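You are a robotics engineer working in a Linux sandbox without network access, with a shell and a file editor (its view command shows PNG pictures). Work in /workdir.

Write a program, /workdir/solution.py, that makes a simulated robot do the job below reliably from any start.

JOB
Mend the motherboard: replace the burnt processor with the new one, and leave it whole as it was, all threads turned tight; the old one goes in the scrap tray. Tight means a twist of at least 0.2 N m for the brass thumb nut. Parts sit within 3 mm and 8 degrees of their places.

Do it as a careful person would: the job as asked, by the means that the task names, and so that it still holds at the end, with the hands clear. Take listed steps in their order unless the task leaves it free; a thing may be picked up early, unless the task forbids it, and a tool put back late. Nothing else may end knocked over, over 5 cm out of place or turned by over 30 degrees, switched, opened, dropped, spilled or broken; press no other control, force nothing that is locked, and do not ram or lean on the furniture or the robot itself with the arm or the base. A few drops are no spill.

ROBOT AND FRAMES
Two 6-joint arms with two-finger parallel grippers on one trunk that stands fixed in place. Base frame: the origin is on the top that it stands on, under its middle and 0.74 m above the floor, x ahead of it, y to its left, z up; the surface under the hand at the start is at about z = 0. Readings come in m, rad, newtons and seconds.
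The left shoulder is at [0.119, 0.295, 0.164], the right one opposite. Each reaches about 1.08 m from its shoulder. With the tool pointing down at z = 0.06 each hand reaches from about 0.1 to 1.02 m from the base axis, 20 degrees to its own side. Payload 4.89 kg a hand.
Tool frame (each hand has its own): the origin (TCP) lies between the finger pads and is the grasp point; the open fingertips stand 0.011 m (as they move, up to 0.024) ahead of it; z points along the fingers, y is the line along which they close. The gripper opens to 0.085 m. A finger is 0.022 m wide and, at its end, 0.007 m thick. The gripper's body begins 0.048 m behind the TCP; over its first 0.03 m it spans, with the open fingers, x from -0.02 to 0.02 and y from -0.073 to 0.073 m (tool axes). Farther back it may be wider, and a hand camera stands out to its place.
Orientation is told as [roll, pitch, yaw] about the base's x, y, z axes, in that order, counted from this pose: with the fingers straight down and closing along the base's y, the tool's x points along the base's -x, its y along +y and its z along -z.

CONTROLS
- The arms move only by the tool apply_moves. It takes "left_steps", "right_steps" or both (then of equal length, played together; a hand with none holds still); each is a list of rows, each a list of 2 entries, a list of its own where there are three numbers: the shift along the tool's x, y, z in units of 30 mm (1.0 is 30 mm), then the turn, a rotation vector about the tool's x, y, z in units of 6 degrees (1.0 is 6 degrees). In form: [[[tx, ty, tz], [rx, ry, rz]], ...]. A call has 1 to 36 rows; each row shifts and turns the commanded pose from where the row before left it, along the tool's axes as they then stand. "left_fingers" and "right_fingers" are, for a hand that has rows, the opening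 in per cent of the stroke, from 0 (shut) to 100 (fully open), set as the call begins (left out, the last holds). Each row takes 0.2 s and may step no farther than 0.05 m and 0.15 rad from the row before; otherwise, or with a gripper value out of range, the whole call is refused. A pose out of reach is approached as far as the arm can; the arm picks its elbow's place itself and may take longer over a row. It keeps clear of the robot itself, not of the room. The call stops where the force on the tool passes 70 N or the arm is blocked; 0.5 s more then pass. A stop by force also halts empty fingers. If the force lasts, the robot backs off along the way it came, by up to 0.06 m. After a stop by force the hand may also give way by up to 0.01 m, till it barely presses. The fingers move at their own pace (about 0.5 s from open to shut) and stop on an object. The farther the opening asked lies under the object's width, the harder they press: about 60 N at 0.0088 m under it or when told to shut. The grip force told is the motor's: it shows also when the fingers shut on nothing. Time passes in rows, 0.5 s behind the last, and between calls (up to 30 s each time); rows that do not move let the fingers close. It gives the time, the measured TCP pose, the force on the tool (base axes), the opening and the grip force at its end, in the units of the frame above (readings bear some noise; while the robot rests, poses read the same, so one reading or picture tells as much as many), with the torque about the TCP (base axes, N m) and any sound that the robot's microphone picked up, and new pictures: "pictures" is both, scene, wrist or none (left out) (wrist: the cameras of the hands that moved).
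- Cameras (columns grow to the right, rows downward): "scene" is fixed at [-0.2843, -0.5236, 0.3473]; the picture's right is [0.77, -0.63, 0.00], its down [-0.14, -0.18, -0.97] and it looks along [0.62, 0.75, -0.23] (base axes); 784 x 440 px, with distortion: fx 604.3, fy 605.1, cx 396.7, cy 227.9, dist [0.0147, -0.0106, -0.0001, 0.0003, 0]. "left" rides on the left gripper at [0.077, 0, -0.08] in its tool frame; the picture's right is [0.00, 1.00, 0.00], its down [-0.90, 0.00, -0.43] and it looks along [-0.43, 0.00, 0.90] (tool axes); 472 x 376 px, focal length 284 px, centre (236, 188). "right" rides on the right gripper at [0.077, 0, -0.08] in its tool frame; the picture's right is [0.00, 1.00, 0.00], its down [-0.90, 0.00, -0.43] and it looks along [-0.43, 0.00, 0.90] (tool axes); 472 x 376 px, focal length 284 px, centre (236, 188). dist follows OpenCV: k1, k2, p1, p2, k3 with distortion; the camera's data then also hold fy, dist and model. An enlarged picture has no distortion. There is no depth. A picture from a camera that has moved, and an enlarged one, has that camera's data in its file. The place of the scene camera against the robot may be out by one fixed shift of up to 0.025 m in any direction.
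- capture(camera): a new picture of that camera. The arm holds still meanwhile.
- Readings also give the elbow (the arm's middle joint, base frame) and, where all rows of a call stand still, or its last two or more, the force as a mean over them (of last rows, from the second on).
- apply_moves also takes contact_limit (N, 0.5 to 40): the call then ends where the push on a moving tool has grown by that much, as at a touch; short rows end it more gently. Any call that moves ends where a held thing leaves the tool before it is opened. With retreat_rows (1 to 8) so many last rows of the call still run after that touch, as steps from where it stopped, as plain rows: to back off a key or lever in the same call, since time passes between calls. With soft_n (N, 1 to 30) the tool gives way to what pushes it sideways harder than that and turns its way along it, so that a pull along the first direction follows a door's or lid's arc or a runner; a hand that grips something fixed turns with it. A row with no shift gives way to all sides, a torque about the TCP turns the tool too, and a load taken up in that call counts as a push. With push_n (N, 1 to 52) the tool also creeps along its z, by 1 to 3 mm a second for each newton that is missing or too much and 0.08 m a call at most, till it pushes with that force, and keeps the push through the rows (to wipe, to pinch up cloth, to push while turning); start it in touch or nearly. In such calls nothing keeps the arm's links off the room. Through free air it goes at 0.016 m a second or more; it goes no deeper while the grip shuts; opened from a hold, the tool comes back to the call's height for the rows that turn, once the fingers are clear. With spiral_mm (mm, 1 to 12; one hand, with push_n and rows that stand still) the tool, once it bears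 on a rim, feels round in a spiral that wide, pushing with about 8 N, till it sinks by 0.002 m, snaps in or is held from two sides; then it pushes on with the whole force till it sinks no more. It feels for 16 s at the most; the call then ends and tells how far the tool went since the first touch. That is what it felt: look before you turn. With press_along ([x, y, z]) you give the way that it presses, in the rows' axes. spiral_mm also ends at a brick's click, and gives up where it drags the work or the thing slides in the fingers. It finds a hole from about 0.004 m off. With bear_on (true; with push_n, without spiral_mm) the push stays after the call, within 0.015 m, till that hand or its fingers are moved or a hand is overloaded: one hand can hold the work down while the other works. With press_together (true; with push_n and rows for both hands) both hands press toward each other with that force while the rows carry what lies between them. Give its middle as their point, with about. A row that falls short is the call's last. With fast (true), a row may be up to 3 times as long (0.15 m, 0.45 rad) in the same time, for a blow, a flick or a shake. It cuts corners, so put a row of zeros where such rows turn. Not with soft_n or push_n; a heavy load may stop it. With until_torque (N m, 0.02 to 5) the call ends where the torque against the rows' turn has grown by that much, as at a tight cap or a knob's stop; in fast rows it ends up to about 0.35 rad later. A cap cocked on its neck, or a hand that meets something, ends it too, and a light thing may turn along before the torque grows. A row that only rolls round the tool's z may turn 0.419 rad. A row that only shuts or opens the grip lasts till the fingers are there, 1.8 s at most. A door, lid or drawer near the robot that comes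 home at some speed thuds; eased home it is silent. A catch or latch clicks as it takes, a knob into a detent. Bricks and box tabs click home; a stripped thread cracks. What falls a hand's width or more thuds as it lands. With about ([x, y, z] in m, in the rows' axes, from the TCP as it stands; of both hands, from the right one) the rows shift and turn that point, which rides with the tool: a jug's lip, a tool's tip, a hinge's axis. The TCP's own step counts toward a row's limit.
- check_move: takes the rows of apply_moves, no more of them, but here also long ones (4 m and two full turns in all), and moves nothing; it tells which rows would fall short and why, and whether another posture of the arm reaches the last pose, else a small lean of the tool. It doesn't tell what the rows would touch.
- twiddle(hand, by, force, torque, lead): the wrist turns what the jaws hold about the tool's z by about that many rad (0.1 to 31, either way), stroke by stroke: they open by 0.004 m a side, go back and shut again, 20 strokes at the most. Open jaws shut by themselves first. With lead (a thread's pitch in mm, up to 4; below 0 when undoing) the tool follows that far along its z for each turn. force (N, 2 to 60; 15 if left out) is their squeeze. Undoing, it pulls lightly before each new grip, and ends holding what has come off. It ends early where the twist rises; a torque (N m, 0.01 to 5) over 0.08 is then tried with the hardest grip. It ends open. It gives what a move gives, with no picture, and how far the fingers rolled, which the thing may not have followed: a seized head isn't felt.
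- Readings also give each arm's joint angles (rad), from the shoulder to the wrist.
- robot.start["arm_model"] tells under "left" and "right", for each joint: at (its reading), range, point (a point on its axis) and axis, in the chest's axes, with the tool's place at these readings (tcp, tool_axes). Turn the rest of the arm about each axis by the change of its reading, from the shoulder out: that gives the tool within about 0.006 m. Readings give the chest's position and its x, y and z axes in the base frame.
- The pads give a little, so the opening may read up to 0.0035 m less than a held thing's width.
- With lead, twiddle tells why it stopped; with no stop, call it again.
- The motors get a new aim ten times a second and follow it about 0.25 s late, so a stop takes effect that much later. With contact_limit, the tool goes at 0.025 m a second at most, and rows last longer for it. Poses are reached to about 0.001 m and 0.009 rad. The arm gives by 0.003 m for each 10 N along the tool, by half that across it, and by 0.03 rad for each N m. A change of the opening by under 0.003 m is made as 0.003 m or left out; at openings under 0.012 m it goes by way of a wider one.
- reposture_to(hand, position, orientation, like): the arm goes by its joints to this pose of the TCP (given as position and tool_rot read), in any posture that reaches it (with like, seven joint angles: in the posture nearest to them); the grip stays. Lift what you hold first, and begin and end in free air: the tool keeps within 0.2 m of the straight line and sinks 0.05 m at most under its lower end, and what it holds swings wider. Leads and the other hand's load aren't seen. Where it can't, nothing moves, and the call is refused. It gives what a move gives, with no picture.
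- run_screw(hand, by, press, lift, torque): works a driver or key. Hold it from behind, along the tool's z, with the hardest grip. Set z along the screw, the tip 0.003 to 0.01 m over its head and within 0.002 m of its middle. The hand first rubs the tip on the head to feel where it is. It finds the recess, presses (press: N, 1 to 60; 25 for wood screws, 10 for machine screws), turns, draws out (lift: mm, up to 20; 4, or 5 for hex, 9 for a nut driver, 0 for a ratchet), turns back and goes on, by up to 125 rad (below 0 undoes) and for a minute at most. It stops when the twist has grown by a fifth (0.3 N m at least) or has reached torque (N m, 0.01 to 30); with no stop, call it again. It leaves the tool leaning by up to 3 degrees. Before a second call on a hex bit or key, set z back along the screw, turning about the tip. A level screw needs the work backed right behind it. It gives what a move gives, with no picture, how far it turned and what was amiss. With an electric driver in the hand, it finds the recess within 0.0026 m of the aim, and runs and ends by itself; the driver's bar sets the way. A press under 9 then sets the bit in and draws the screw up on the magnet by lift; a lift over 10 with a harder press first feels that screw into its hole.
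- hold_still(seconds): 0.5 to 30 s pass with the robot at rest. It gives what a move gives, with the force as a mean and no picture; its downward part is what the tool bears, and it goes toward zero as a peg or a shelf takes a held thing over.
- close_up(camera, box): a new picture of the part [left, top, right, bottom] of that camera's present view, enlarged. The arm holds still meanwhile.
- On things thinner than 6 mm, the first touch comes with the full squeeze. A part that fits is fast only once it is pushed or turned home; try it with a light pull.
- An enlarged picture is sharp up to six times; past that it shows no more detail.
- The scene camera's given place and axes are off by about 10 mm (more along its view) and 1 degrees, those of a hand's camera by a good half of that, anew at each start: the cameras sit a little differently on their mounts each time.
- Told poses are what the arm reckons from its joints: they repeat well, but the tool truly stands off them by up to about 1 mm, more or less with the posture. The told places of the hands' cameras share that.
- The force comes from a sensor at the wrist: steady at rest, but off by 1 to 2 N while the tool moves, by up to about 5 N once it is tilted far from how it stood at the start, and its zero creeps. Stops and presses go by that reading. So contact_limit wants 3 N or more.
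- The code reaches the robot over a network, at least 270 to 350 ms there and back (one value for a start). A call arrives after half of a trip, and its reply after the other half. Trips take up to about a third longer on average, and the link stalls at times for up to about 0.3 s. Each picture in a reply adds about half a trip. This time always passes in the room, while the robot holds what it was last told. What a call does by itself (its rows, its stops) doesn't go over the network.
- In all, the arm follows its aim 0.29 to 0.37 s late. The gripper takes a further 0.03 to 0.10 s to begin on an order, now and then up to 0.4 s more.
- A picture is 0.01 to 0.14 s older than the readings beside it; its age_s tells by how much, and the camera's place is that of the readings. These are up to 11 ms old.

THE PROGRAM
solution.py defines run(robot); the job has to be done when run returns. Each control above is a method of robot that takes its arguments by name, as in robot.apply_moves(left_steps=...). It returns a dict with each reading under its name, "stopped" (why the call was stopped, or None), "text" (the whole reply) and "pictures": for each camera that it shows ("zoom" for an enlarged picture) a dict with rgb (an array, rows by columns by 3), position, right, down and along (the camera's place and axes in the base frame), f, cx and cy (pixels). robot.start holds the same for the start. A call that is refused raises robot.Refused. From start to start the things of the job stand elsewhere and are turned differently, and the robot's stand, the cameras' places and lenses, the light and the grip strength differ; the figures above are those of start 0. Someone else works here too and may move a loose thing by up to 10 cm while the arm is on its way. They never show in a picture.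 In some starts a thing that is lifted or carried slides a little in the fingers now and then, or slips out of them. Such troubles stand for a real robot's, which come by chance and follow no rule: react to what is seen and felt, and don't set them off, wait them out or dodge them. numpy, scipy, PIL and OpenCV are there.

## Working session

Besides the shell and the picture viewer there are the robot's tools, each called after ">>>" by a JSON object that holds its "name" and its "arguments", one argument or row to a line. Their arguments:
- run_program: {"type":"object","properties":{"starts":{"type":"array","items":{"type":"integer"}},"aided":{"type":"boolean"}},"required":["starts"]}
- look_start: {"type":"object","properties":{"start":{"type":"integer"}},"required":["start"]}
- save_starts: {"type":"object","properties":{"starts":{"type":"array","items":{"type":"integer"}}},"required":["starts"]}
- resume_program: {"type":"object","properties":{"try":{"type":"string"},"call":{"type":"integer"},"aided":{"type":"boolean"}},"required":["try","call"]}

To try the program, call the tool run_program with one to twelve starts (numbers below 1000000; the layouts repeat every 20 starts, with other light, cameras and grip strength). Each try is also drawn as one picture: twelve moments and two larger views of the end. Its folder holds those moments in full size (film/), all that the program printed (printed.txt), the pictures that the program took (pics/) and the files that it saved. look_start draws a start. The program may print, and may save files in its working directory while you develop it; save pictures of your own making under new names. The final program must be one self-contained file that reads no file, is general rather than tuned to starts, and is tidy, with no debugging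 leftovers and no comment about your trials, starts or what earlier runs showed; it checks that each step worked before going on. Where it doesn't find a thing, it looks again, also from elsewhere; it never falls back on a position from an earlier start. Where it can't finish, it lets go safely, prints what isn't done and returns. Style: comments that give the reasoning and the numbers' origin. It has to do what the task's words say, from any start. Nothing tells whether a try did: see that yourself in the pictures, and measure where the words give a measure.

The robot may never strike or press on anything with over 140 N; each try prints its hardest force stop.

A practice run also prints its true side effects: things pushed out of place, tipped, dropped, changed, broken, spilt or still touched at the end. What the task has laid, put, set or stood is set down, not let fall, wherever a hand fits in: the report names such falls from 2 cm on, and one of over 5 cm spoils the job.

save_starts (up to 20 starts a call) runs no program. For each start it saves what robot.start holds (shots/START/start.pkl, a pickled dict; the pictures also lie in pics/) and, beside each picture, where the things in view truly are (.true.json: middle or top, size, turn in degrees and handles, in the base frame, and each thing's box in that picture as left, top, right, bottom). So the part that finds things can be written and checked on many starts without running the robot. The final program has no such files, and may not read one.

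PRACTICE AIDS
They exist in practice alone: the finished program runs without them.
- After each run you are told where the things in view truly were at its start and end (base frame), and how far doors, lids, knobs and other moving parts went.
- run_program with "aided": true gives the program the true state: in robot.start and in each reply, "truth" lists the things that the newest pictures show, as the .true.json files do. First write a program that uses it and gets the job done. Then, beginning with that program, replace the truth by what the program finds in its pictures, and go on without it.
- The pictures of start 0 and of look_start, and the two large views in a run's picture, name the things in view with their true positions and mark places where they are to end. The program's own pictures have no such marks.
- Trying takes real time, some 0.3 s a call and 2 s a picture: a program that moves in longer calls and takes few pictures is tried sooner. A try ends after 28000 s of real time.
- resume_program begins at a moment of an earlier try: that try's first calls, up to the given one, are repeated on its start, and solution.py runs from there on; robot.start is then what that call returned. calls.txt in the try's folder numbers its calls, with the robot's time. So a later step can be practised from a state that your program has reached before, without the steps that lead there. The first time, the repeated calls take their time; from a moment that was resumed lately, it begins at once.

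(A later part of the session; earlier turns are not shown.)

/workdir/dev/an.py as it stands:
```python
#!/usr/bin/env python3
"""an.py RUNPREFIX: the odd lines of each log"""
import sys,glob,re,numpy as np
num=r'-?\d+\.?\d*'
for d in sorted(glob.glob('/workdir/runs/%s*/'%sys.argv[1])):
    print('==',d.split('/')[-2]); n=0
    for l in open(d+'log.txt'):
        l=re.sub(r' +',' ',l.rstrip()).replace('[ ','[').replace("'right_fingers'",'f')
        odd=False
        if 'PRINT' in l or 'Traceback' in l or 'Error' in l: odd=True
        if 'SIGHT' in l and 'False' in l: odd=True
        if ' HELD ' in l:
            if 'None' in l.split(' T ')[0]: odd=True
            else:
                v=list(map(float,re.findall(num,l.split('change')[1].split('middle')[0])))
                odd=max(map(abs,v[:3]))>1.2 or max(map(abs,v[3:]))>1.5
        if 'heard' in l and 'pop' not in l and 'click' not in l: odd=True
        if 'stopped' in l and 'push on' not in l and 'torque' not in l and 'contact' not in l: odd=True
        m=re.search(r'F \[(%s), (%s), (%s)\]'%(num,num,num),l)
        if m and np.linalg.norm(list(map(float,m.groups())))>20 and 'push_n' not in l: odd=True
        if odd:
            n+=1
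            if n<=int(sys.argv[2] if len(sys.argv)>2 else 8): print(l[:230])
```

```bash
cd /workdir && dev/an.py 016 7 | cut -c1-200; for s in 4 6 9; do grep 'PHOTO\|PRINT' runs/016_start$s/log.txt | sed 's/  */ /g' | cut -c1-150; done; head -1 runs/016_start4/log.txt
```

```text
== 016_start0
 470.7 #256 apply 24 [193.9 61.5 121.9] [0. -0.1 60.9] F [0.0, 0.2, 0.6] Mz 0.0 gap 29.9 0.0 >> stopped in row 8 (right hand): the held thing left the tool; the commanded pose is now the measured one
 470.7 PRINT The burnt processor has slipped out of the fingers.
 478.8 SIGHT burnt processor False [193.8 61.3 98.6][0.4 0.2 -29.2] T [206 93 24] y41.0 t8
 478.8 PRINT The burnt processor is not where it was; looking for it.
 487.4 SIGHT burnt processor False [193.8 61.3 98.6][0.4 0.2 -29.2] T [206 93 24] y41.0 t8
 566.9 SIGHT burnt processor False [193.8 61.3 98.6][0.4 0.2 -29.2] T [206 93 24] y41.0 t8
 618.2 PRINT Stopped: cannot find the burnt processor. Not done: the burnt processor laid in the scrap tray; the new processor put on; the heat sink put on; the clamp bar put on; the first thumb nut s
== 016_start10
 98.7 HELD fan change [-0. 0.6 -7.1][1.3 -0.1 -0.1] middle [380.4 -179.6 19.6][1.1 -0.1 -0. ] T [380 -180 20] y-90.0 t1
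 471.2 HELD new processor None T [165 50 63] y-90.0 t30
 481.8 HELD new processor change [0.1 16.1 14.1][19.8 -0.1 -1.1] middle [480.3 -274.5 27.9][19.8 -0.2 -1. ] T [480 -290 32] y-90.0 t30
 485.8 #275 apply 2 [480.6 -299.7 24.9] [0.1 19.7 90.8] F [-2.5, 11.0, 28.0] Mz 0.03 gap 39.6 56.4
 487.1 #276 apply 2 [480.8 -300.1 24.7] [0.1 19.7 91.2] F [-3.7, 16.3, 41.0] Mz 0.06 gap 39.6 56.4
 488.4 #277 apply 2 [480.8 -300. 24.7] [0.1 20.2 91. ] F [-1.8, 19.4, 53.8] Mz 0.11 gap 39.6 55.2
 560.8 HELD heat sink change [0.2 -0. -2.6][0. 0. 0.1] middle [165.6 50.9 44.9][0.1 -0. 0. ] T [165 51 45] y-90.0 t0
== 016_start2
 220.5 HELD first thumb nut change [0.1 4.3 -2.1][2.9 0.1 0. ] middle [269.9 104. 17.1][2.9 0.2 0. ] T [165 0 73] y-90.0 t0 [270 101 20] y45.0 t0
 413.0 #219 apply 24 [187.2 158. 64.8] [0. 0.1 90.3] F [0.1, 0.5, 0.0] Mz -0.01 gap 40.6 0.2 >> stopped in row 17 (right hand): the held thing left the tool; the commanded pose is now the measured one
 413.0 PRINT The heat sink has slipped out of the fingers.
 417.2 SIGHT heat sink False [187.3 157.3 31.4][-0.1 0. 0.2] T [190 109 13] y-91.0 t0
 417.2 PRINT The heat sink is not where it was; looking for it.
 452.0 #251 apply 2 [201.4 280.9 44.6] [0.3 -0.1 88.5] F [0.7, -5.4, 28.2] Mz 0.11 gap 50.3 40.2
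 453.4 #252 apply 2 [201. 281.1 42.4] [-0.2 -0.4 88.5] F [3.8, -1.8, 33.3] Mz 0.02 gap 50.7 42.5
== 016_start3
 521.5 #287 apply 36 [259.9 -200.4 51. ] [0.2 0.5 90.3] F [-0.1, -0.3, -0.6] Mz 0.0 gap 30.1 0.0 >> stopped in row 22 (right hand): the held thing left the tool; the commanded pose is now the measured
 521.5 PRINT The new processor has slipped out of the fingers.
 525.4 SIGHT new processor False [260.1 -201.1 27.8][-0.1 -0.1 0.1] T [283 -179 7] y-91.0 t0
 525.4 PRINT The new processor is not where it was; looking for it.
 538.1 PRINT Stopped: cannot reach the new processor. Not done: the new processor put on; the heat sink put on; the clamp bar put on; the first thumb nut screwed on; the second thumb nut screwed on; t
== 016_start4
 150.5 PRINT dev Trouble('cannot reach the fan')
 284.7 HELD first thumb nut None T [165 100 73] y-90.0 t0 [350 -211 23] y-125.0 t90
== 016_start5
 486.0 HELD burnt processor change [-0.2 1.6 -1.1][0.1 -0.1 -0.4] middle [252.8 -319.6 21.8][-9.3 9.2 -90.3] T [252 -319 23] y180.0 t12
 605.1 HELD heat sink change [0.2 1. -4.5][1.4 -0. 0.1] middle [165.7 -49.4 58.2][1.5 0.1 0.1] T [165 -50 58] y-90.0 t0
 899.4 HELD second thumb nut change [0.2 2.1 -1.9][2.2 -0.1 -0. ] middle [165.6 2.4 77.1][2.1 -0.1 -0.1] T [165 0 79] y23.0 t0 [165 -100 73] y-134.0 t0
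1157.0 #679 apply 8 {'push_n': 25} [165.2 -49.2 90.3] [-0.2 -0.1 89.7] F [-3.5, -5.7, 25.5] Mz 0.01 gap 55.1 43.9 >> heard: snap
1163.3 PRINT The motherboard is mended.
== 016_start6
 481.1 HELD burnt processor change [-0.5 1.9 -1.3][-0.1 -0. -0.1] middle [328.7 -497.2 12.8][0. -0.2 -0.2] T [329 -498 14] y-90.0 t0
 511.0 PRINT socket 0.0381 [2.1 -1.1 3.3] [-0. -0. -0.]
 586.3 HELD heat sink None T [470 -380 26] y136.0 t180
 623.5 Traceback (most recent call last):
ValueError: min() iterable argument is empty
== 016_start9
 105.6 #50 apply 26 [314.7 -42.3 55.3] [0.3 44.3 41.1] F [-1.9, -0.1, 0.6] Mz 0.13 gap 40.0 36.0 >> the right wrist leant on something, up to 27 N / stops so far: 1 / stopped in row 21 (right hand): t
 105.6 HELD new processor change [0.1 12.2 -14. ][-24.1 0.2 -0.2] middle [298.7 -56.1 33. ][-91.6 42.1 -36.2] T [307 -49 48] y-139.0 t74
 172.5 PRINT pedestal 0.0345 [0.2 -0.3 0.6]
 121.0 PHOTO fan side [199.6 230.1 -0.1][-0.1 -0. 0.1] from pic 71
 150.5 PHOTO END 88 T [200 230 15] y-90.0 t0
 150.5 PRINT dev Trouble('cannot reach the fan')
 294.2 PHOTO first thumb nut side [ 343.2 -206.6 12.8][90.5 37.4 69.2] from pic 158
 318.8 PHOTO END 171 T [165 100 73] y-90.0 t0 [ 434 -182 8] y-31.0 t0
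 334.7 PHOTO first thumb nut upside down [ 343.2 -206.6 12.8][90.5 37.4 69.2] from pic 178
 357.9 PHOTO END 191 T [165 100 73] y-90.0 t0 [ 434 -182 8] y-31.0 t0
 511.0 PRINT socket 0.0381 [ 2.1 -1.1 3.3] [-0. -0. -0.]
 549.0 PHOTO heat sink side x [ 469.7 -366.5 25. ][ 68.7 69.6 -68.7] from pic 273
 570.9 PHOTO END 286 T [ 470 -379 25] y-179.0 t90
 598.2 PHOTO heat sink upside down [ 469.6 -380.3 26. ][165.6 70.6 -0. ] from pic 302
 623.5 PHOTO END 316 T 
 120.9 PHOTO new processor topple [366.7 -60.4 20. ][-85.1 62.1 -52.1] from pic 58
 144.4 PHOTO END 71 T [363 -61 3] y-162.0 t0
 172.5 PRINT pedestal 0.0345 [ 0.2 -0.3 0.6]
   0.0 /workdir/runs/016_start4 4
```

```bash
cd /workdir && wc -l src/*.py && cat src/a_geometry.py src/b_shapes.py
```

```text
   99 src/a_geometry.py
  318 src/b_shapes.py
  255 src/c_vision.py
  241 src/d_hand.py
  813 src/e_job.py
 1726 total
"""Replace a motherboard's burnt processor.

The right arm does the work and sees through its wrist camera; the left one stays out of the way.
The order is the leaflet's: fan, thumb nuts, clamp bar and heat sink come off and wait on the bench,
the burnt processor goes to the scrap tray, and the new one and the cooler go on in reverse.

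Every pose comes from fitting a wire model of the thing to a picture. Loose things are looked at
right before they are gripped (somebody may have moved them), and again in the hand right before
they are put in (they may have slid). Lengths are in m, those of the models in mm.
"""
from collections import namedtuple
from copy import copy
from itertools import product

import cv2
import numpy as np
from scipy import ndimage, optimize
from scipy.spatial.transform import Rotation

MM = 0.001
DEG = np.pi / 180
X, Y, Z = np.eye(3)
inv = np.linalg.inv


class Trouble(Exception):
    """A step has failed in every way that the program knows."""


# ---------------------------------------------------------------------------- poses (4 x 4)

def pose(axes=np.eye(3), place=(0, 0, 0)):
    result = np.eye(4)
    result[:3, :3], result[:3, 3] = axes, place
    return result


def twist(six):
    """The pose of a shift (first three numbers) and a rotation vector (last three)."""
    return pose(Rotation.from_rotvec(np.array(six[3:6], float)).as_matrix(), six[:3])


def shift(x=0.0, y=0.0, z=0.0):
    return pose(place=(x, y, z))


def turn(x=0.0, y=0.0, z=0.0):
    return twist([0, 0, 0, x, y, z])


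def apply(frame, points):
    return np.asarray(points) @ frame[:3, :3].T + frame[:3, 3]


def rotation_vector(frame):
    return Rotation.from_matrix(frame[:3, :3]).as_rotvec()


def yaw_of(frame):
    return np.arctan2(frame[1, 0] - frame[0, 1], frame[0, 0] + frame[1, 1])


def tilt_of(frame):
    return np.arccos(np.clip(frame[2, 2], -1, 1))


def wrap(angle, period=2 * np.pi):
    return (angle + period / 2) % period - period / 2


def distance(a, b):
    """Level distance between two poses."""
    return np.linalg.norm(a[:2, 3] - b[:2, 3])


def span(reach, step):
    """Even steps from -reach to reach, through zero."""
    count = int(reach / step + 1e-6)
    return np.arange(-count, count + 1) * step


def lattice(*axes):
    return np.stack(np.meshgrid(*axes, indexing='ij'), -1).reshape(-1, len(axes))


DOWN = pose(np.diag([-1.0, 1.0, -1.0]))     # the tool at orientation [0, 0, 0]


def upright(x, y, z, yaw):
    """A tool pose with the fingers straight down."""
    return shift(x, y, z) @ turn(z=yaw) @ DOWN


def tip_lead(gap):
    """How far the fingertips stand ahead of the TCP. They swing on 57 mm links, which
    gives the data sheet's 11 mm when open and 24 mm when shut."""
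    return np.sqrt(0.05715 ** 2 - (gap / 2 - 0.0058) ** 2) - 0.0328


# ---------------------------------------------------------------------------- models

COLOURS = ('bench', 'green', 'red', 'pink', 'gold', 'brown', 'grey', 'light', 'dark')


def rectangle(x0, x1, y0, y1):
    return np.array([[x0, y0], [x1, y0], [x1, y1], [x0, y1]], float)


def box(half_x, half_y):
    return rectangle(-half_x, half_x, -half_y, half_y)


def circle(radius, x=0.0, y=0.0, count=24):
    angle = (np.arange(count) + 0.5) * 2 * np.pi / count
    return np.c_[x + radius * np.cos(angle), y + radius * np.sin(angle)]


def rounded(x0, x1, y0, y1, radius):
    """A rectangle with round corners."""
    centres = rectangle(x0 + radius, x1 - radius, y0 + radius, y1 - radius)[[2, 3, 0, 1]]
    return np.repeat(centres, 4, axis=0) + circle(radius, count=16)


def along(outline, step):
    """Points about a step apart on a closed outline, and its direction at each."""
    points, directions = [], []
    for a, b in zip(outline, np.roll(outline, -1, axis=0)):
        length = np.linalg.norm(b - a)
        count = max(1, round(length / step))
        points += [a + (b - a) * (k + 0.5) / count for k in range(count)]
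        directions += [(b - a) / length] * count
    return np.array(points), np.array(directions)


def prism(outline, z0, z1):
    """A convex, anticlockwise outline drawn up from z0 to z1, as planes (normals, offsets)."""
    side = np.roll(outline, -1, axis=0) - outline
    normals = np.c_[side[:, 1], -side[:, 0]] / np.linalg.norm(side, axis=1)[:, None]
    offsets = np.r_[(normals * outline).sum(1), z1, -z0] * MM
    return np.r_[np.c_[normals, np.zeros(len(side))], [[0, 0, 1], [0, 0, -1]]], offsets


def blocked(points, eye, solids):
    """Which points have one of the solids between them and the eye."""
    result = np.zeros(len(points), bool)
    for normals, offsets in solids:
        rate = (eye - points) @ normals.T
        rate[np.abs(rate) < 1e-12] = 1e-12
        crossing = (offsets - 0.1 * MM - points @ normals.T) / rate
        enters = np.where(rate < 0, crossing, 0).max(1)
        leaves = np.where(rate > 0, crossing, 1).min(1)
        result |= enters < leaves
    return result


class Shape:
    """What a thing looks like: edges, solids that hide edges, and spots of known colour.
    Its origin is the middle of its foot, with z up and y along the line of the studs."""

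    def __init__(self, step):
        self.step = step
        self.solids, self.hulls = [], []        # as planes, and as corners
        self.points, self.directions = np.zeros((0, 3)), np.zeros((0, 3))
        self.spots, self.colours, self.weights = np.zeros((0, 3)), np.zeros(0, int), np.zeros(0)
        self.beside = np.zeros(0, bool)
        self.pinches = []       # where it can be gripped: (middle, closing line, width)
        self.downs = []         # what it can stand on: (direction, grasps that it takes to right it)
        self.tipping = 0        # let go at up to this tilt, it falls upright

    def edge(self, outline, z, step=None):
        points, directions = along(outline, step or self.step)
        self.points = np.r_[self.points, np.c_[points, np.full(len(points), z)] * MM]
        self.directions = np.r_[self.directions, np.c_[directions, np.zeros(len(points))]]

    def solid(self, outline, z0, z1):
        self.solids.append(prism(outline, z0, z1))
        self.hulls.append(np.array([[x, y, z] for x, y in outline for z in (z0, z1)]) * MM)

    def block(self, outline, z0, z1):
        self.solid(outline, z0, z1)
        self.edge(outline, z0)
        self.edge(outline, z1)

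    def paint(self, colour, spots, z, weight=1.0, beside=False):
        """The spots have this colour; with a weight below zero they have another."""
        count = len(spots)
        self.spots = np.r_[self.spots, np.c_[np.array(spots), np.full(count, z)] * MM]
        self.colours = np.r_[self.colours, [COLOURS.index(colour)] * count]
        self.weights = np.r_[self.weights, [weight / count] * count]
        self.beside = np.r_[self.beside, [beside] * count]

    def surround(self, colour, outline, height, step, weight=1.0):
        """The thing's colour ends within this outline, which keeps it from matching larger things."""
        for z in (0, height):
            self.paint(colour, along(outline, step)[0], z, -weight / 2, beside=True)

    def upright_edge(self, x, y, z0, z1):
        heights = np.linspace(z0, z1, 5)[1:-1]
        self.points = np.r_[self.points, lattice([x], [y], heights) * MM]
        self.directions = np.r_[self.directions, [[0, 0, 1]] * len(heights)]

    def pinch(self, middles, line, width):
        self.pinches += [(np.array(middle) * MM, np.array(line, float), width * MM) for middle in middles]

    def stands(self, sides, tipping, other_sides=()):
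        self.downs = ([(-Z, 0), (Z, 2)] + [(sign * side, 1) for side in sides for sign in (-1, 1)]
                      + [(sign * side, 2) for side in other_sides for sign in (-1, 1)])
        self.tipping = tipping * DEG

    def finished(self):
        """Edges along x, y and z each fix other things, so the rarer kind counts for more."""
        kind = np.abs(self.directions).argmax(1)
        self.worth = np.bincount(kind)[kind] ** -0.7
        self.worth /= self.worth.sum()
        self.low, self.high = self.points.min(0), self.points.max(0)
        self.low[2] = 0
        self.middle = (self.low + self.high) / 2
        self.radius = np.linalg.norm(self.points - self.middle, axis=1).max()
        self.moved = np.zeros_like(self.points)
        boxes = [map(np.linspace, hull.min(0), hull.max(0), (np.ptp(hull, axis=0) // 0.015 + 2).astype(int))
                 for hull in self.hulls if len(hull) == 8]
        self.skin = np.concatenate(self.hulls + [lattice(*axes) for axes in boxes])
        return self

    def corners(self, margin=0.0):
        return lattice(*zip(self.low - [margin, margin, 0], self.high + [margin, margin, 0]))


# The sizes below are measured on the parts, in rectified close-ups.
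STUD_Y = 50          # the two studs stand this far to either side of the socket's middle
STUD_TOP, PCB_TOP = 94, 18.6
GOLD_MARK = np.array([[-30.5, 30.5], [-30.5, 47.5], [-47.5, 30.5]])


def board_shape():
    """The bolted board with its cooler on. The origin lies on the bench under the socket."""
    shape = Shape(4)
    shape.edge(rectangle(-90, 110, -105, 105), 3.9)                     # base plate
    shape.edge(rectangle(-75, 95.1, -85.1, 85.1), PCB_TOP)
    shape.edge(GOLD_MARK, PCB_TOP, step=2)
    shape.edge(rectangle(-50, 2, -82.2, -72.1), 30)                     # white connector
    shape.edge(circle(9.3), 80.1)                                       # the fan's hub
    shape.solid(rectangle(-75, 95, -85, 85), 17, PCB_TOP)
    shape.solid(rectangle(-50, 2, -82.2, -72.1), PCB_TOP, 30)
    shape.solid(rectangle(72, 97, -50, 75), PCB_TOP, 38)                # ports
    shape.solid(box(27.5, 27.5), PCB_TOP, 80)
    for side in (-1, 1):
        shape.solid(circle(13, y=side * STUD_Y, count=12), 55, 80)
        shape.solid(rectangle(-8, 8, *sorted((side * 26, side * 57))), 55, 98)
    shape.paint('green', lattice([-55, -38, 30, 85], [-62, 62, 75]), PCB_TOP)
    shape.paint('bench', along(rectangle(-110, 130, -135, 135), 60)[0], 0, 0.5)
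    shape.paint('dark', lattice([-22, 22], [-22, 22]), 80, 0.5)
    shape.paint('light', circle(4, count=4), 80, 0.5)
    shape.paint('light', lattice([-42, -24, -6], [-77]), 30, 0.5)
    shape.paint('gold', [GOLD_MARK.mean(0)], PCB_TOP, 0.2)
    return shape.finished()


def body(*blocks):
    """A shape that is only kept clear of, from (outline, height) pairs."""
    shape = Shape(0)
    for outline, height in blocks:
        shape.solid(outline, 0, height)
    return shape


BOARD_BODY = body(
    (rectangle(-90, 110, -105, 105), 4), (box(10, 125), 9),                     # plate, bolts
    (rectangle(-75, 95, -85, 85), PCB_TOP), (rectangle(-68, -60, -64, 64), 27),     # board, slot
    (rectangle(-50, 2, -82, -72), 30), (rectangle(46, 71, -75, 44), 26),        # connector, capacitors
    (rectangle(72, 97, -42, 72), 48), (box(29.5, 29.5), 41),                    # ports, guides
    (circle(3.2, y=-STUD_Y), STUD_TOP), (circle(3.2, y=STUD_Y), STUD_TOP))
TRAY_BODY = body((box(65, 55), 4), *((rectangle(*wall), 26) for wall in (
    (-65, -61, -55, 55), (61, 65, -55, 55), (-65, 65, -55, -51), (-65, 65, 51, 55))))
PAD_BODY = body((box(35, 35), 3), (box(14, 14), 16))


def fan_shape():
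    shape = Shape(3)
    shape.block(box(27.5, 27.5), 0, 12)
    shape.edge(circle(9.3, count=48), 12.1)                             # the hub's white label
    for side in (-1, 1):
        arm = np.r_[[[-7, 30.5], [7, 30.5]], circle(7, y=STUD_Y, count=20)[:10]] * side
        shape.solid(arm, 14, 30)
        shape.edge(arm, 30, step=2)
        shape.solid(rectangle(-8, 8, *sorted((side * 26, side * 30.5))), 0, 30)
        shape.paint('dark', lattice([-4, 4], side * np.array([33, 42, 52])), 30, 0.5)
    shape.paint('light', np.r_[circle(7, count=6), [[0, 0]]], 12)
    shape.paint('dark', np.r_[lattice([-24, 24], [-24, -18, 18, 24]), circle(10.5, count=8)], 12)
    shape.paint('dark', lattice([-16, 16], [-52, -42, 42, 52]), 14, -0.5, beside=True)
    shape.pinch([(0, 0, 6)], X, 55)
    shape.pinch([(-21, 0, 6), (21, 0, 6)], Y, 55)                       # beside the arms
    shape.stands([X], 55)
    return shape.finished()


def nut_shape():
    shape = Shape(1.5)
    shape.block(circle(12.8, count=48), 3, 15)                          # mean of the flutes
    shape.solid(circle(6.2), 0, 3)
    shape.edge(circle(3.2, count=16), 15)
    shape.paint('gold', np.r_[circle(11, count=12), circle(6, count=6)], 15)
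    shape.surround('gold', circle(16, count=12), 15, 10)
    across = [turn(z=angle)[:3, 0] for angle in np.arange(8) * np.pi / 8]
    for line in across:
        shape.pinch([(0, 0, 10.5)], line, 25.6)
    shape.pinch([(0, 0, 7.5)], Z, 15)
    shape.stands(across, 0)
    return shape.finished()


def bar_shape():
    shape = Shape(4)
    shape.solid(box(7, 59), 0, 10)
    shape.edge(box(7, 59), 0)
    shape.edge(box(6.8, 58.8), 10, step=2.5)                            # inside its chamfer
    for side in (-1, 1):
        shape.edge(circle(3.9, y=side * STUD_Y, count=20), 10)
    shape.paint('red', lattice([-4.5, 4.5], [-56, -42, -28, -14, 0, 14, 28, 42, 56]), 10)
    shape.surround('red', box(11, 63), 10, 12)
    for line, width in ((X, 14), (Z, 10)):
        shape.pinch(lattice([0], [0, -40, 40], [5]), line, width)
    shape.stands([Y], 40, other_sides=[X])      # it is too long to be turned about its length
    return shape.finished()


def sink_shape():
    shape = Shape(10)
    shape.solid(box(25, 25), 0, 3)
    shape.edge(box(25, 25), 0, step=4)
    fins = np.linspace(-24.2, 24.2, 15)
    for x in fins:
        top = 24 if abs(x) < 8 else 26                                  # the groove for the bar
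        fin = rectangle(x - 0.8, x + 0.8, -25, 25)
        shape.solid(fin, 0, top)
        shape.edge(fin, top)
        for corner in fin[[0, 2]]:
            shape.upright_edge(*corner, 3, top)
        shape.paint('light', lattice([x], [-22, 0, 22]), top, 0.5 / len(fins))
    shape.paint('grey', lattice(span(21, 7), span(21, 7)), 25)
    shape.surround('grey', box(29, 29), 26, 12)
    for line in (X, Y):
        shape.pinch([(0, 0, 13)], line, 50)
    shape.stands([X, Y], 40)
    return shape.finished()


def processor_shape(colour):
    """The cut, gold corner is at (-x, +y), as it is in the socket."""
    def cut_square(half, cut):
        return np.array([[-half, -half], [half, -half], [half, half],
                         [cut - half, half], [-half, half - cut]])

    shape = Shape(2)
    shape.block(cut_square(20, 5.5), 0, 2)
    shape.solid(cut_square(18.7, 4.7), 2, 6)
    shape.edge(cut_square(18.7, 4.7), 6)
    shape.edge(np.array([[-18.6, 5.2], [-5.2, 18.6]]), 6)
    band = np.array([[-16, 11], [-13.5, 13.5], [-11, 16]])
    shape.paint('gold', band, 6, 0.5)
    shape.paint(colour, along(box(16, 16), 8)[0][:10], 6)
    shape.paint(colour, lattice([-15.5], [-10, -2]), 6, 0.2)
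    shape.surround(colour, box(24, 24), 6, 12, 0.7)
    for line in (X, Y):
        shape.pinch([(0, 0, 2)], line, 40)
    shape.stands([], 80)
    return shape.finished()


def tray_shape():
    shape = Shape(5)
    shape.edge(rounded(-65, 65, -55, 55, 12), 26)
    shape.edge(rounded(-65, 65, -55, 55, 12), 0)
    shape.solid(rounded(-65, 65, -55, 55, 12), 0, 26)
    shape.paint('red', along(box(58, 48), 16)[0], 26)
    shape.surround('red', box(73, 63), 26, 16)
    return shape.finished()


def pad_shape():
    """The pink pad on which the new processor waits."""
    shape = Shape(5)
    shape.solid(box(35, 35), 0, 3)
    shape.solid(box(20, 20), 3, 22)
    shape.edge(box(35, 35), 3)
    shape.paint('pink', along(box(30, 30), 12)[0], 3)
    shape.surround('pink', box(42, 42), 3, 16)
    return shape.finished()


def finger_solids(gap):
    """The fingers and their links in the tool's frame, a little oversize."""
    inner, tip = gap / 2 / MM, tip_lead(gap) / MM
    solids = []
    for side in (-1, 1):
        for width, y0, y1, z in ((12, inner - 0.3, inner + 10, tip + 1),
                                 (16, inner + 5, inner + 60, tip - 12),
                                 (20, max(0.8 * inner, 7), 70, tip - 51)):
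            solids.append(prism(rectangle(-width, width, *sorted((side * y0, side * y1))), -60, z))
    return solids




def hand_skin(gap):
    """Points on the outside of the fingers, gripper, camera and wrist, in the tool's frame."""
    inner, tip = gap / 2 / MM, tip_lead(gap) / MM
    finger = np.r_[lattice(span(11, 5.5), inner + np.array([0, 3.7, 7.5]), [tip]),
                   lattice([-11, 11], [inner, inner + 8], tip - np.array([6, 12, 20])),
                   lattice([-12, 0, 12], [inner, inner + 13], [tip - 30]),
                   lattice(span(19, 9.5), inner + np.array([0, 15, 30]), [tip - 45]),
                   lattice(span(20, 10), np.arange(0, 74, 12), [-48])]
    camera = np.array([[x, y, z] for y in span(24, 12)
                       for x, z in ((56, -84), (70, -78), (84, -72), (98, -66), (110, -92))])
    rings = [np.c_[circle(radius, count=20), np.full(20, z)]
             for radius, z in ((40, -78), (40, -130), (48, -190), (70, -250))]
    return np.concatenate([finger, finger * [1, -1, 1], camera, *rings]) * MM
```

```bash
cd /workdir && cat src/c_vision.py
```

```text
# ---------------------------------------------------------------------------- seeing

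def ramp(value, zero, one):
    return np.clip((value - zero) / (one - zero), 0, 1)


def chroma(rgb):
    """log(red / green) and log(green / blue), which shade and exposure hardly change."""
    logs = np.log(rgb + 4)
    return logs[..., :2] - logs[..., 1:]


class View:
    """A picture of the wrist camera with everything needed to measure in it."""

    def __init__(self, picture, tool, gap, mount_error, bench_chroma):
        self.rgb = cv2.GaussianBlur(np.asarray(picture['rgb'], np.float32), (0, 0), 0.7)
        axes = np.array([picture['right'], picture['down'], picture['along']]).T
        self.told = pose(Rotation.from_matrix(axes).as_matrix(), picture['position'])
        self.camera = self.told @ mount_error
        self.focal = picture['f']
        self.centre = np.array([picture['cx'], picture['cy']]) - 0.5     # to array indices
        self.size = np.array(self.rgb.shape[1::-1])
        self.tool, self.gap, self.bench_chroma = tool, gap, bench_chroma
        self.layers = {}

    def project(self, points):
        """Pixels of points in the camera's frame."""
        return points[..., :2] / np.maximum(points[..., 2:], 1e-3) * self.focal + self.centre

    def pixels(self, points):
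        """Pixels of points in the base frame."""
        return self.project(apply(inv(self.camera), points))

    def scale(self, frame):
        """Pixels to the metre at a thing's distance."""
        return self.focal / max((inv(self.camera) @ frame)[2, 3], 0.05)

    def shows(self, points):
        """Which points in the base frame lie in the picture and clear of the fingers."""
        pixels, to_tool = self.pixels(points), inv(self.tool)
        inside = ((pixels > 3) & (pixels < self.size - 4)).all(1)
        inside[inside] = ~blocked(apply(to_tool, points[inside]),
                                  apply(to_tool, self.camera[:3, 3]), finger_solids(self.gap))
        return inside

    def colours(self):
        """How much each pixel has of each of COLOURS, from 0 to 1. The limits lie midway
        between the chromas and brightnesses of the things themselves."""
        if 'colours' not in self.layers:
            both = chroma(self.rgb)
            red, yellow, level = both[..., 0], both[..., 1], self.rgb.max(2)
            bench = ramp(np.linalg.norm(both - self.bench_chroma, axis=2), 0.2, 0.11)
            plain = ramp(np.hypot(red - 0.04, yellow - 0.06), 0.28, 0.16)
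            warm = ramp(red, -0.05, 0.1) * ramp(red, 0.9, 0.65)
            maps = dict(
                bench=bench,
                green=ramp(np.minimum(-red, yellow), 0.08, 0.2),
                red=ramp(red, 0.6, 0.9),
                pink=ramp(red, 0.15, 0.27) * ramp(red, 0.75, 0.6) * ramp(yellow, 0.25, 0.12),
                gold=warm * ramp(yellow, 0.3, 0.6),
                brown=warm * ramp(red + yellow, 0.35, 0.6),
                grey=plain,
                light=plain * ramp(level, 60, 95),
                dark=plain * ramp(level, 100, 70))
            self.layers['colours'] = np.stack([maps[name] for name in COLOURS], -1)
        return self.layers['colours']

    def evidence(self, blur):
        """Layers for the search: each colour from -1 to 1, then the local edge direction as the
        cosine and sine of twice its angle. All are zero (no evidence) where the fingers are."""
        blur = round(max(blur, 0.5) * 2) / 2
        if blur not in self.layers:
            gx, gy = (cv2.Sobel(self.rgb, -1, *order) / 4 for order in ((1, 0), (0, 1)))
            xx, yy, xy = (gx * gx).sum(2), (gy * gy).sum(2), (gx * gy).sum(2)
            direction = np.stack([xx - yy, 2 * xy], -1) / (xx + yy + 150)[..., None]
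            layers = np.concatenate([2 * self.colours() - 1, direction], -1).astype(np.float32)
            layers *= self.clear_of_fingers()[..., None]
            layers = cv2.GaussianBlur(layers, (0, 0), blur)
            self.layers[blur] = np.pad(layers, ((1, 1), (1, 1), (0, 0)))
        return self.layers[blur]

    def clear_of_fingers(self):
        if 'clear' not in self.layers:
            columns, rows = (np.arange(2, size, 4) for size in self.size)
            rays = (lattice(rows, columns)[:, ::-1] - self.centre) / self.focal
            to_tool = inv(self.tool) @ self.camera
            far = apply(to_tool, np.c_[rays, np.ones(len(rays))])
            clear = ~blocked(far, to_tool[:3, 3], finger_solids(self.gap))
            clear = clear.reshape(len(rows), len(columns)).astype(np.float32)
            self.layers['clear'] = cv2.resize(clear, tuple(map(int, self.size)))
        return self.layers['clear']

    def outline(self, shape, frame, clip=True):
        """Which edge points of a shape the camera can see, their pixels and edge normals."""
        eye = apply(inv(frame), self.camera[:3, 3])
        seen = ~blocked(shape.points - shape.moved, eye, shape.solids)
        if clip:
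            seen &= self.shows(apply(frame, shape.points))
        points = shape.points[seen]
        pixels = self.pixels(apply(frame, points))
        ahead = self.pixels(apply(frame, points + 0.1 * MM * shape.directions[seen])) - pixels
        ahead /= np.linalg.norm(ahead, axis=1)[:, None] + 1e-12
        return seen, pixels, ahead[:, ::-1] * [1, -1]

    def match(self, shape, frame, shifts, step):
        """How well the picture agrees with the shape at frame + each shift: colour, edges."""
        layers = self.evidence(0.4 * step * self.scale(frame))
        to_camera = inv(self.camera)
        moved = (shifts @ to_camera[:3, :3].T).astype(np.float32)[:, None]
        samples = 120 if len(shifts) < 5000 else 40

        def read(points, layer):
            pixels = self.project(apply(to_camera @ frame, points).astype(np.float32) + moved)
            index = np.clip(pixels + 1.5, 0, self.size + 1).astype(np.int32)
            return layers[index[..., 1], index[..., 0], layer]

        # A spot beside the thing says nothing if the thing itself is before or behind it.
        eye = apply(inv(frame), self.camera[:3, 3])
        behind = shape.spots + shape.beside[:, None] * (shape.spots - eye)
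        weights = shape.weights * ~blocked(behind, eye, shape.solids)
        colour = read(shape.spots, shape.colours) @ weights / np.abs(weights).sum()

        seen, _, normals = self.outline(shape, frame, clip=False)
        worth = np.cumsum(shape.worth[seen])
        keep = np.searchsorted(worth, (np.arange(samples) + 0.5) / samples * worth[-1])
        points, (x, y) = shape.points[seen][keep], normals[keep].T
        edges = read(points, -2) @ (x * x - y * y) + read(points, -1) @ (2 * x * y)
        return colour, edges / samples

    def snap(self, pixels, normals, reach):
        """Offset along each normal to the nearest strong edge, and a weight from 0 to 1."""
        steps = span(np.ceil(reach) + 1.5, 0.5)
        profile = 0
        for aside in (-1.5, 0, 1.5):        # three lines side by side average out the grain
            start = pixels + aside * normals[:, ::-1] * [1, -1]
            line = (start[:, None] + steps[:, None] * normals[:, None]).astype(np.float32)
            profile = profile + cv2.remap(self.rgb, line, None, cv2.INTER_CUBIC,
                                          borderMode=cv2.BORDER_REPLICATE) / 3
        slope = np.linalg.norm(profile[:, 2:] - profile[:, :-2], axis=2)
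        before, here, after, steps = slope[:, :-2], slope[:, 1:-1], slope[:, 2:], steps[2:-2]
        merit = here / (here + 12) * np.exp(-0.5 * (steps / (0.6 * reach)) ** 2)
        merit *= (here >= before) & (here > after)
        best = np.arange(len(pixels)), merit.argmax(1)
        before, here, after = before[best], here[best], after[best]
        vertex = 0.25 * (before - after) / np.minimum(before - 2 * here + after, -1e-6)
        weights = (merit[best] > 0) * here ** 2 / (here ** 2 + 36)
        return steps[best[1]] + np.clip(vertex, -0.25, 0.25), weights


Fit = namedtuple('Fit', 'frame colour met')     # met: the share of the edges that are there


def merit(fit):
    return fit.met + 0.5 * fit.colour


def search(views, shape, guess, axes, reach, swing, step, count=1):
    """Try the shape on a grid of poses round the guess: shifted within reach along the axes and
    turned within swing about them. Gives the count best poses that are not each other's
    neighbours, each with its colour score."""
    shifts = lattice(*(span(r, step) for r in reach)) @ axes.T
    pivot = pose(axes, apply(guess, shape.middle))
    pitch = 1.5 * step / shape.radius           # moves the shape's rim by little more than a step
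    found = []
    for angles in lattice(*(span(s, min(s, pitch)) if s else [0] for s in swing)):
        frame = pivot @ turn(*angles) @ inv(pivot) @ guess
        colour, edges = np.mean([view.match(shape, frame, shifts, step) for view in views], axis=0)
        total = colour + edges
        for _ in range(count):
            k = total.argmax()
            found.append((total[k], shift(*shifts[k]) @ frame, colour[k]))
            total[np.linalg.norm(shifts - shifts[k], axis=1) < 2.5 * step] = -np.inf
    best, corners = [], shape.corners()
    for _, frame, colour in sorted(found, key=lambda item: -item[0]):
        if len(best) < count and all(np.abs(apply(frame, corners) - apply(other, corners)).max()
                                     > 2.5 * step for other, _ in best):
            best.append((frame, colour))
    return best


def refine(views, shape, guess, axes, spread):
    """Pull the shape's edges onto those of the pictures (Gauss-Newton, outliers weighed down).
    spread says how far it may be expected to shift along the axes and to turn about them."""
    pivot = pose(axes, apply(guess, shape.middle))
    rest = inv(pivot) @ guess
    x, met = np.zeros(6), 0.0
    for reach in np.array([1.5, 1.2, 1.0, 0.8, 0.6, 0.5, 0.4, 0.4]) * MM:
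        frame = pivot @ twist(x) @ rest
        normal, right, hits, worth = np.diag(1 / spread ** 2), -x / spread ** 2, 0.0, 0.0
        for view in views:
            seen, pixels, normals = view.outline(shape, frame)
            if seen.sum() < 8:
                continue
            scale = view.scale(frame)
            within = max(1.5, reach * scale)
            offsets, weights = view.snap(pixels, normals, within)
            error = 0.3 + 0.1 * MM * scale          # of an edge in the picture and in the model
            weights *= shape.worth[seen]
            hits += weights @ (1 / (1 + (offsets / (2.5 * error)) ** 4))
            worth += shape.worth[seen].sum()
            # Neighbouring points err alike, so a whole shape counts as 40 independent ones.
            weights *= 40 / error ** 2 / (1 + (offsets / (0.35 * within)) ** 2)
            slopes = np.array([
                ((view.pixels(apply(pivot @ twist(x + nudge) @ rest, shape.points[seen])) - pixels)
                 * normals).sum(1) / 1e-6 for nudge in 1e-6 * np.eye(6)])
            normal += (slopes * weights) @ slopes.T
            right += (slopes * weights) @ offsets
        x = x + np.linalg.solve(normal, right)
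        met = hits / max(worth, 0.2 * len(views))   # a scrap of the shape is no proof
    frame = pivot @ twist(x) @ rest
    colour = np.mean([view.match(shape, frame, np.zeros((1, 3)), 0)[0] for view in views])
    return Fit(frame, colour, met)


def find_all(views, shape, guess, reach, swing, step, spread, axes=np.eye(3), count=4):
    """Search from coarse to fine and refine the best few poses."""
    fits = []
    for frame, _ in search(views, shape, guess, axes, reach, swing, step, count):
        fine = step
        while fine > 0.8 * MM:
            near, turned = np.minimum(reach, 1.4 * fine), np.minimum(swing, 1.5 * fine / shape.radius)
            fine /= 3
            frame = search(views, shape, frame, axes, near, turned, fine)[0][0]
        fits.append(refine(views, shape, frame, axes, spread))
    return fits


def find(*arguments, **options):
    return max(find_all(*arguments, **options), key=merit)


def as_seen(view, shape, frame):
    """The shape with its edges moved to where this picture has them, its pose being known.
    Fitted to a later picture from the same side, it is free of the model's small errors."""
    seen, pixels, normals = view.outline(shape, frame)
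    offsets, weights = view.snap(pixels, normals, max(1.5, 0.7 * MM * view.scale(frame)))
    to_camera = inv(view.camera) @ frame
    points = apply(to_camera, shape.points[seen])
    points[:, :2] += normals * (offsets * (weights > 0.5) * points[:, 2] / view.focal)[:, None]
    learnt = copy(shape)
    learnt.moved = np.zeros_like(shape.points)
    learnt.moved[seen] = apply(inv(to_camera), points) - shape.points[seen]
    learnt.points = shape.points + learnt.moved
    return learnt


# How free a thing is: lying on a level top, held (in the tool's axes, y between the pads), or
# anyhow. Three shifts, then three turns.
RESTING = np.array([5 * MM, 5 * MM, 0.2 * MM, 0.15 * DEG, 0.15 * DEG, 5 * DEG])
GRIPPED = np.array([5 * MM, 0.3 * MM, 0.2 * MM, 0.15 * DEG, 0.15 * DEG, 1 * DEG])
HELD = np.array([5 * MM, 0.5 * MM, 5 * MM, 0.4 * DEG, 5 * DEG, 1 * DEG])
LOOSE = np.array([5 * MM, 5 * MM, 5 * MM, 5 * DEG, 5 * DEG, 5 * DEG])
```

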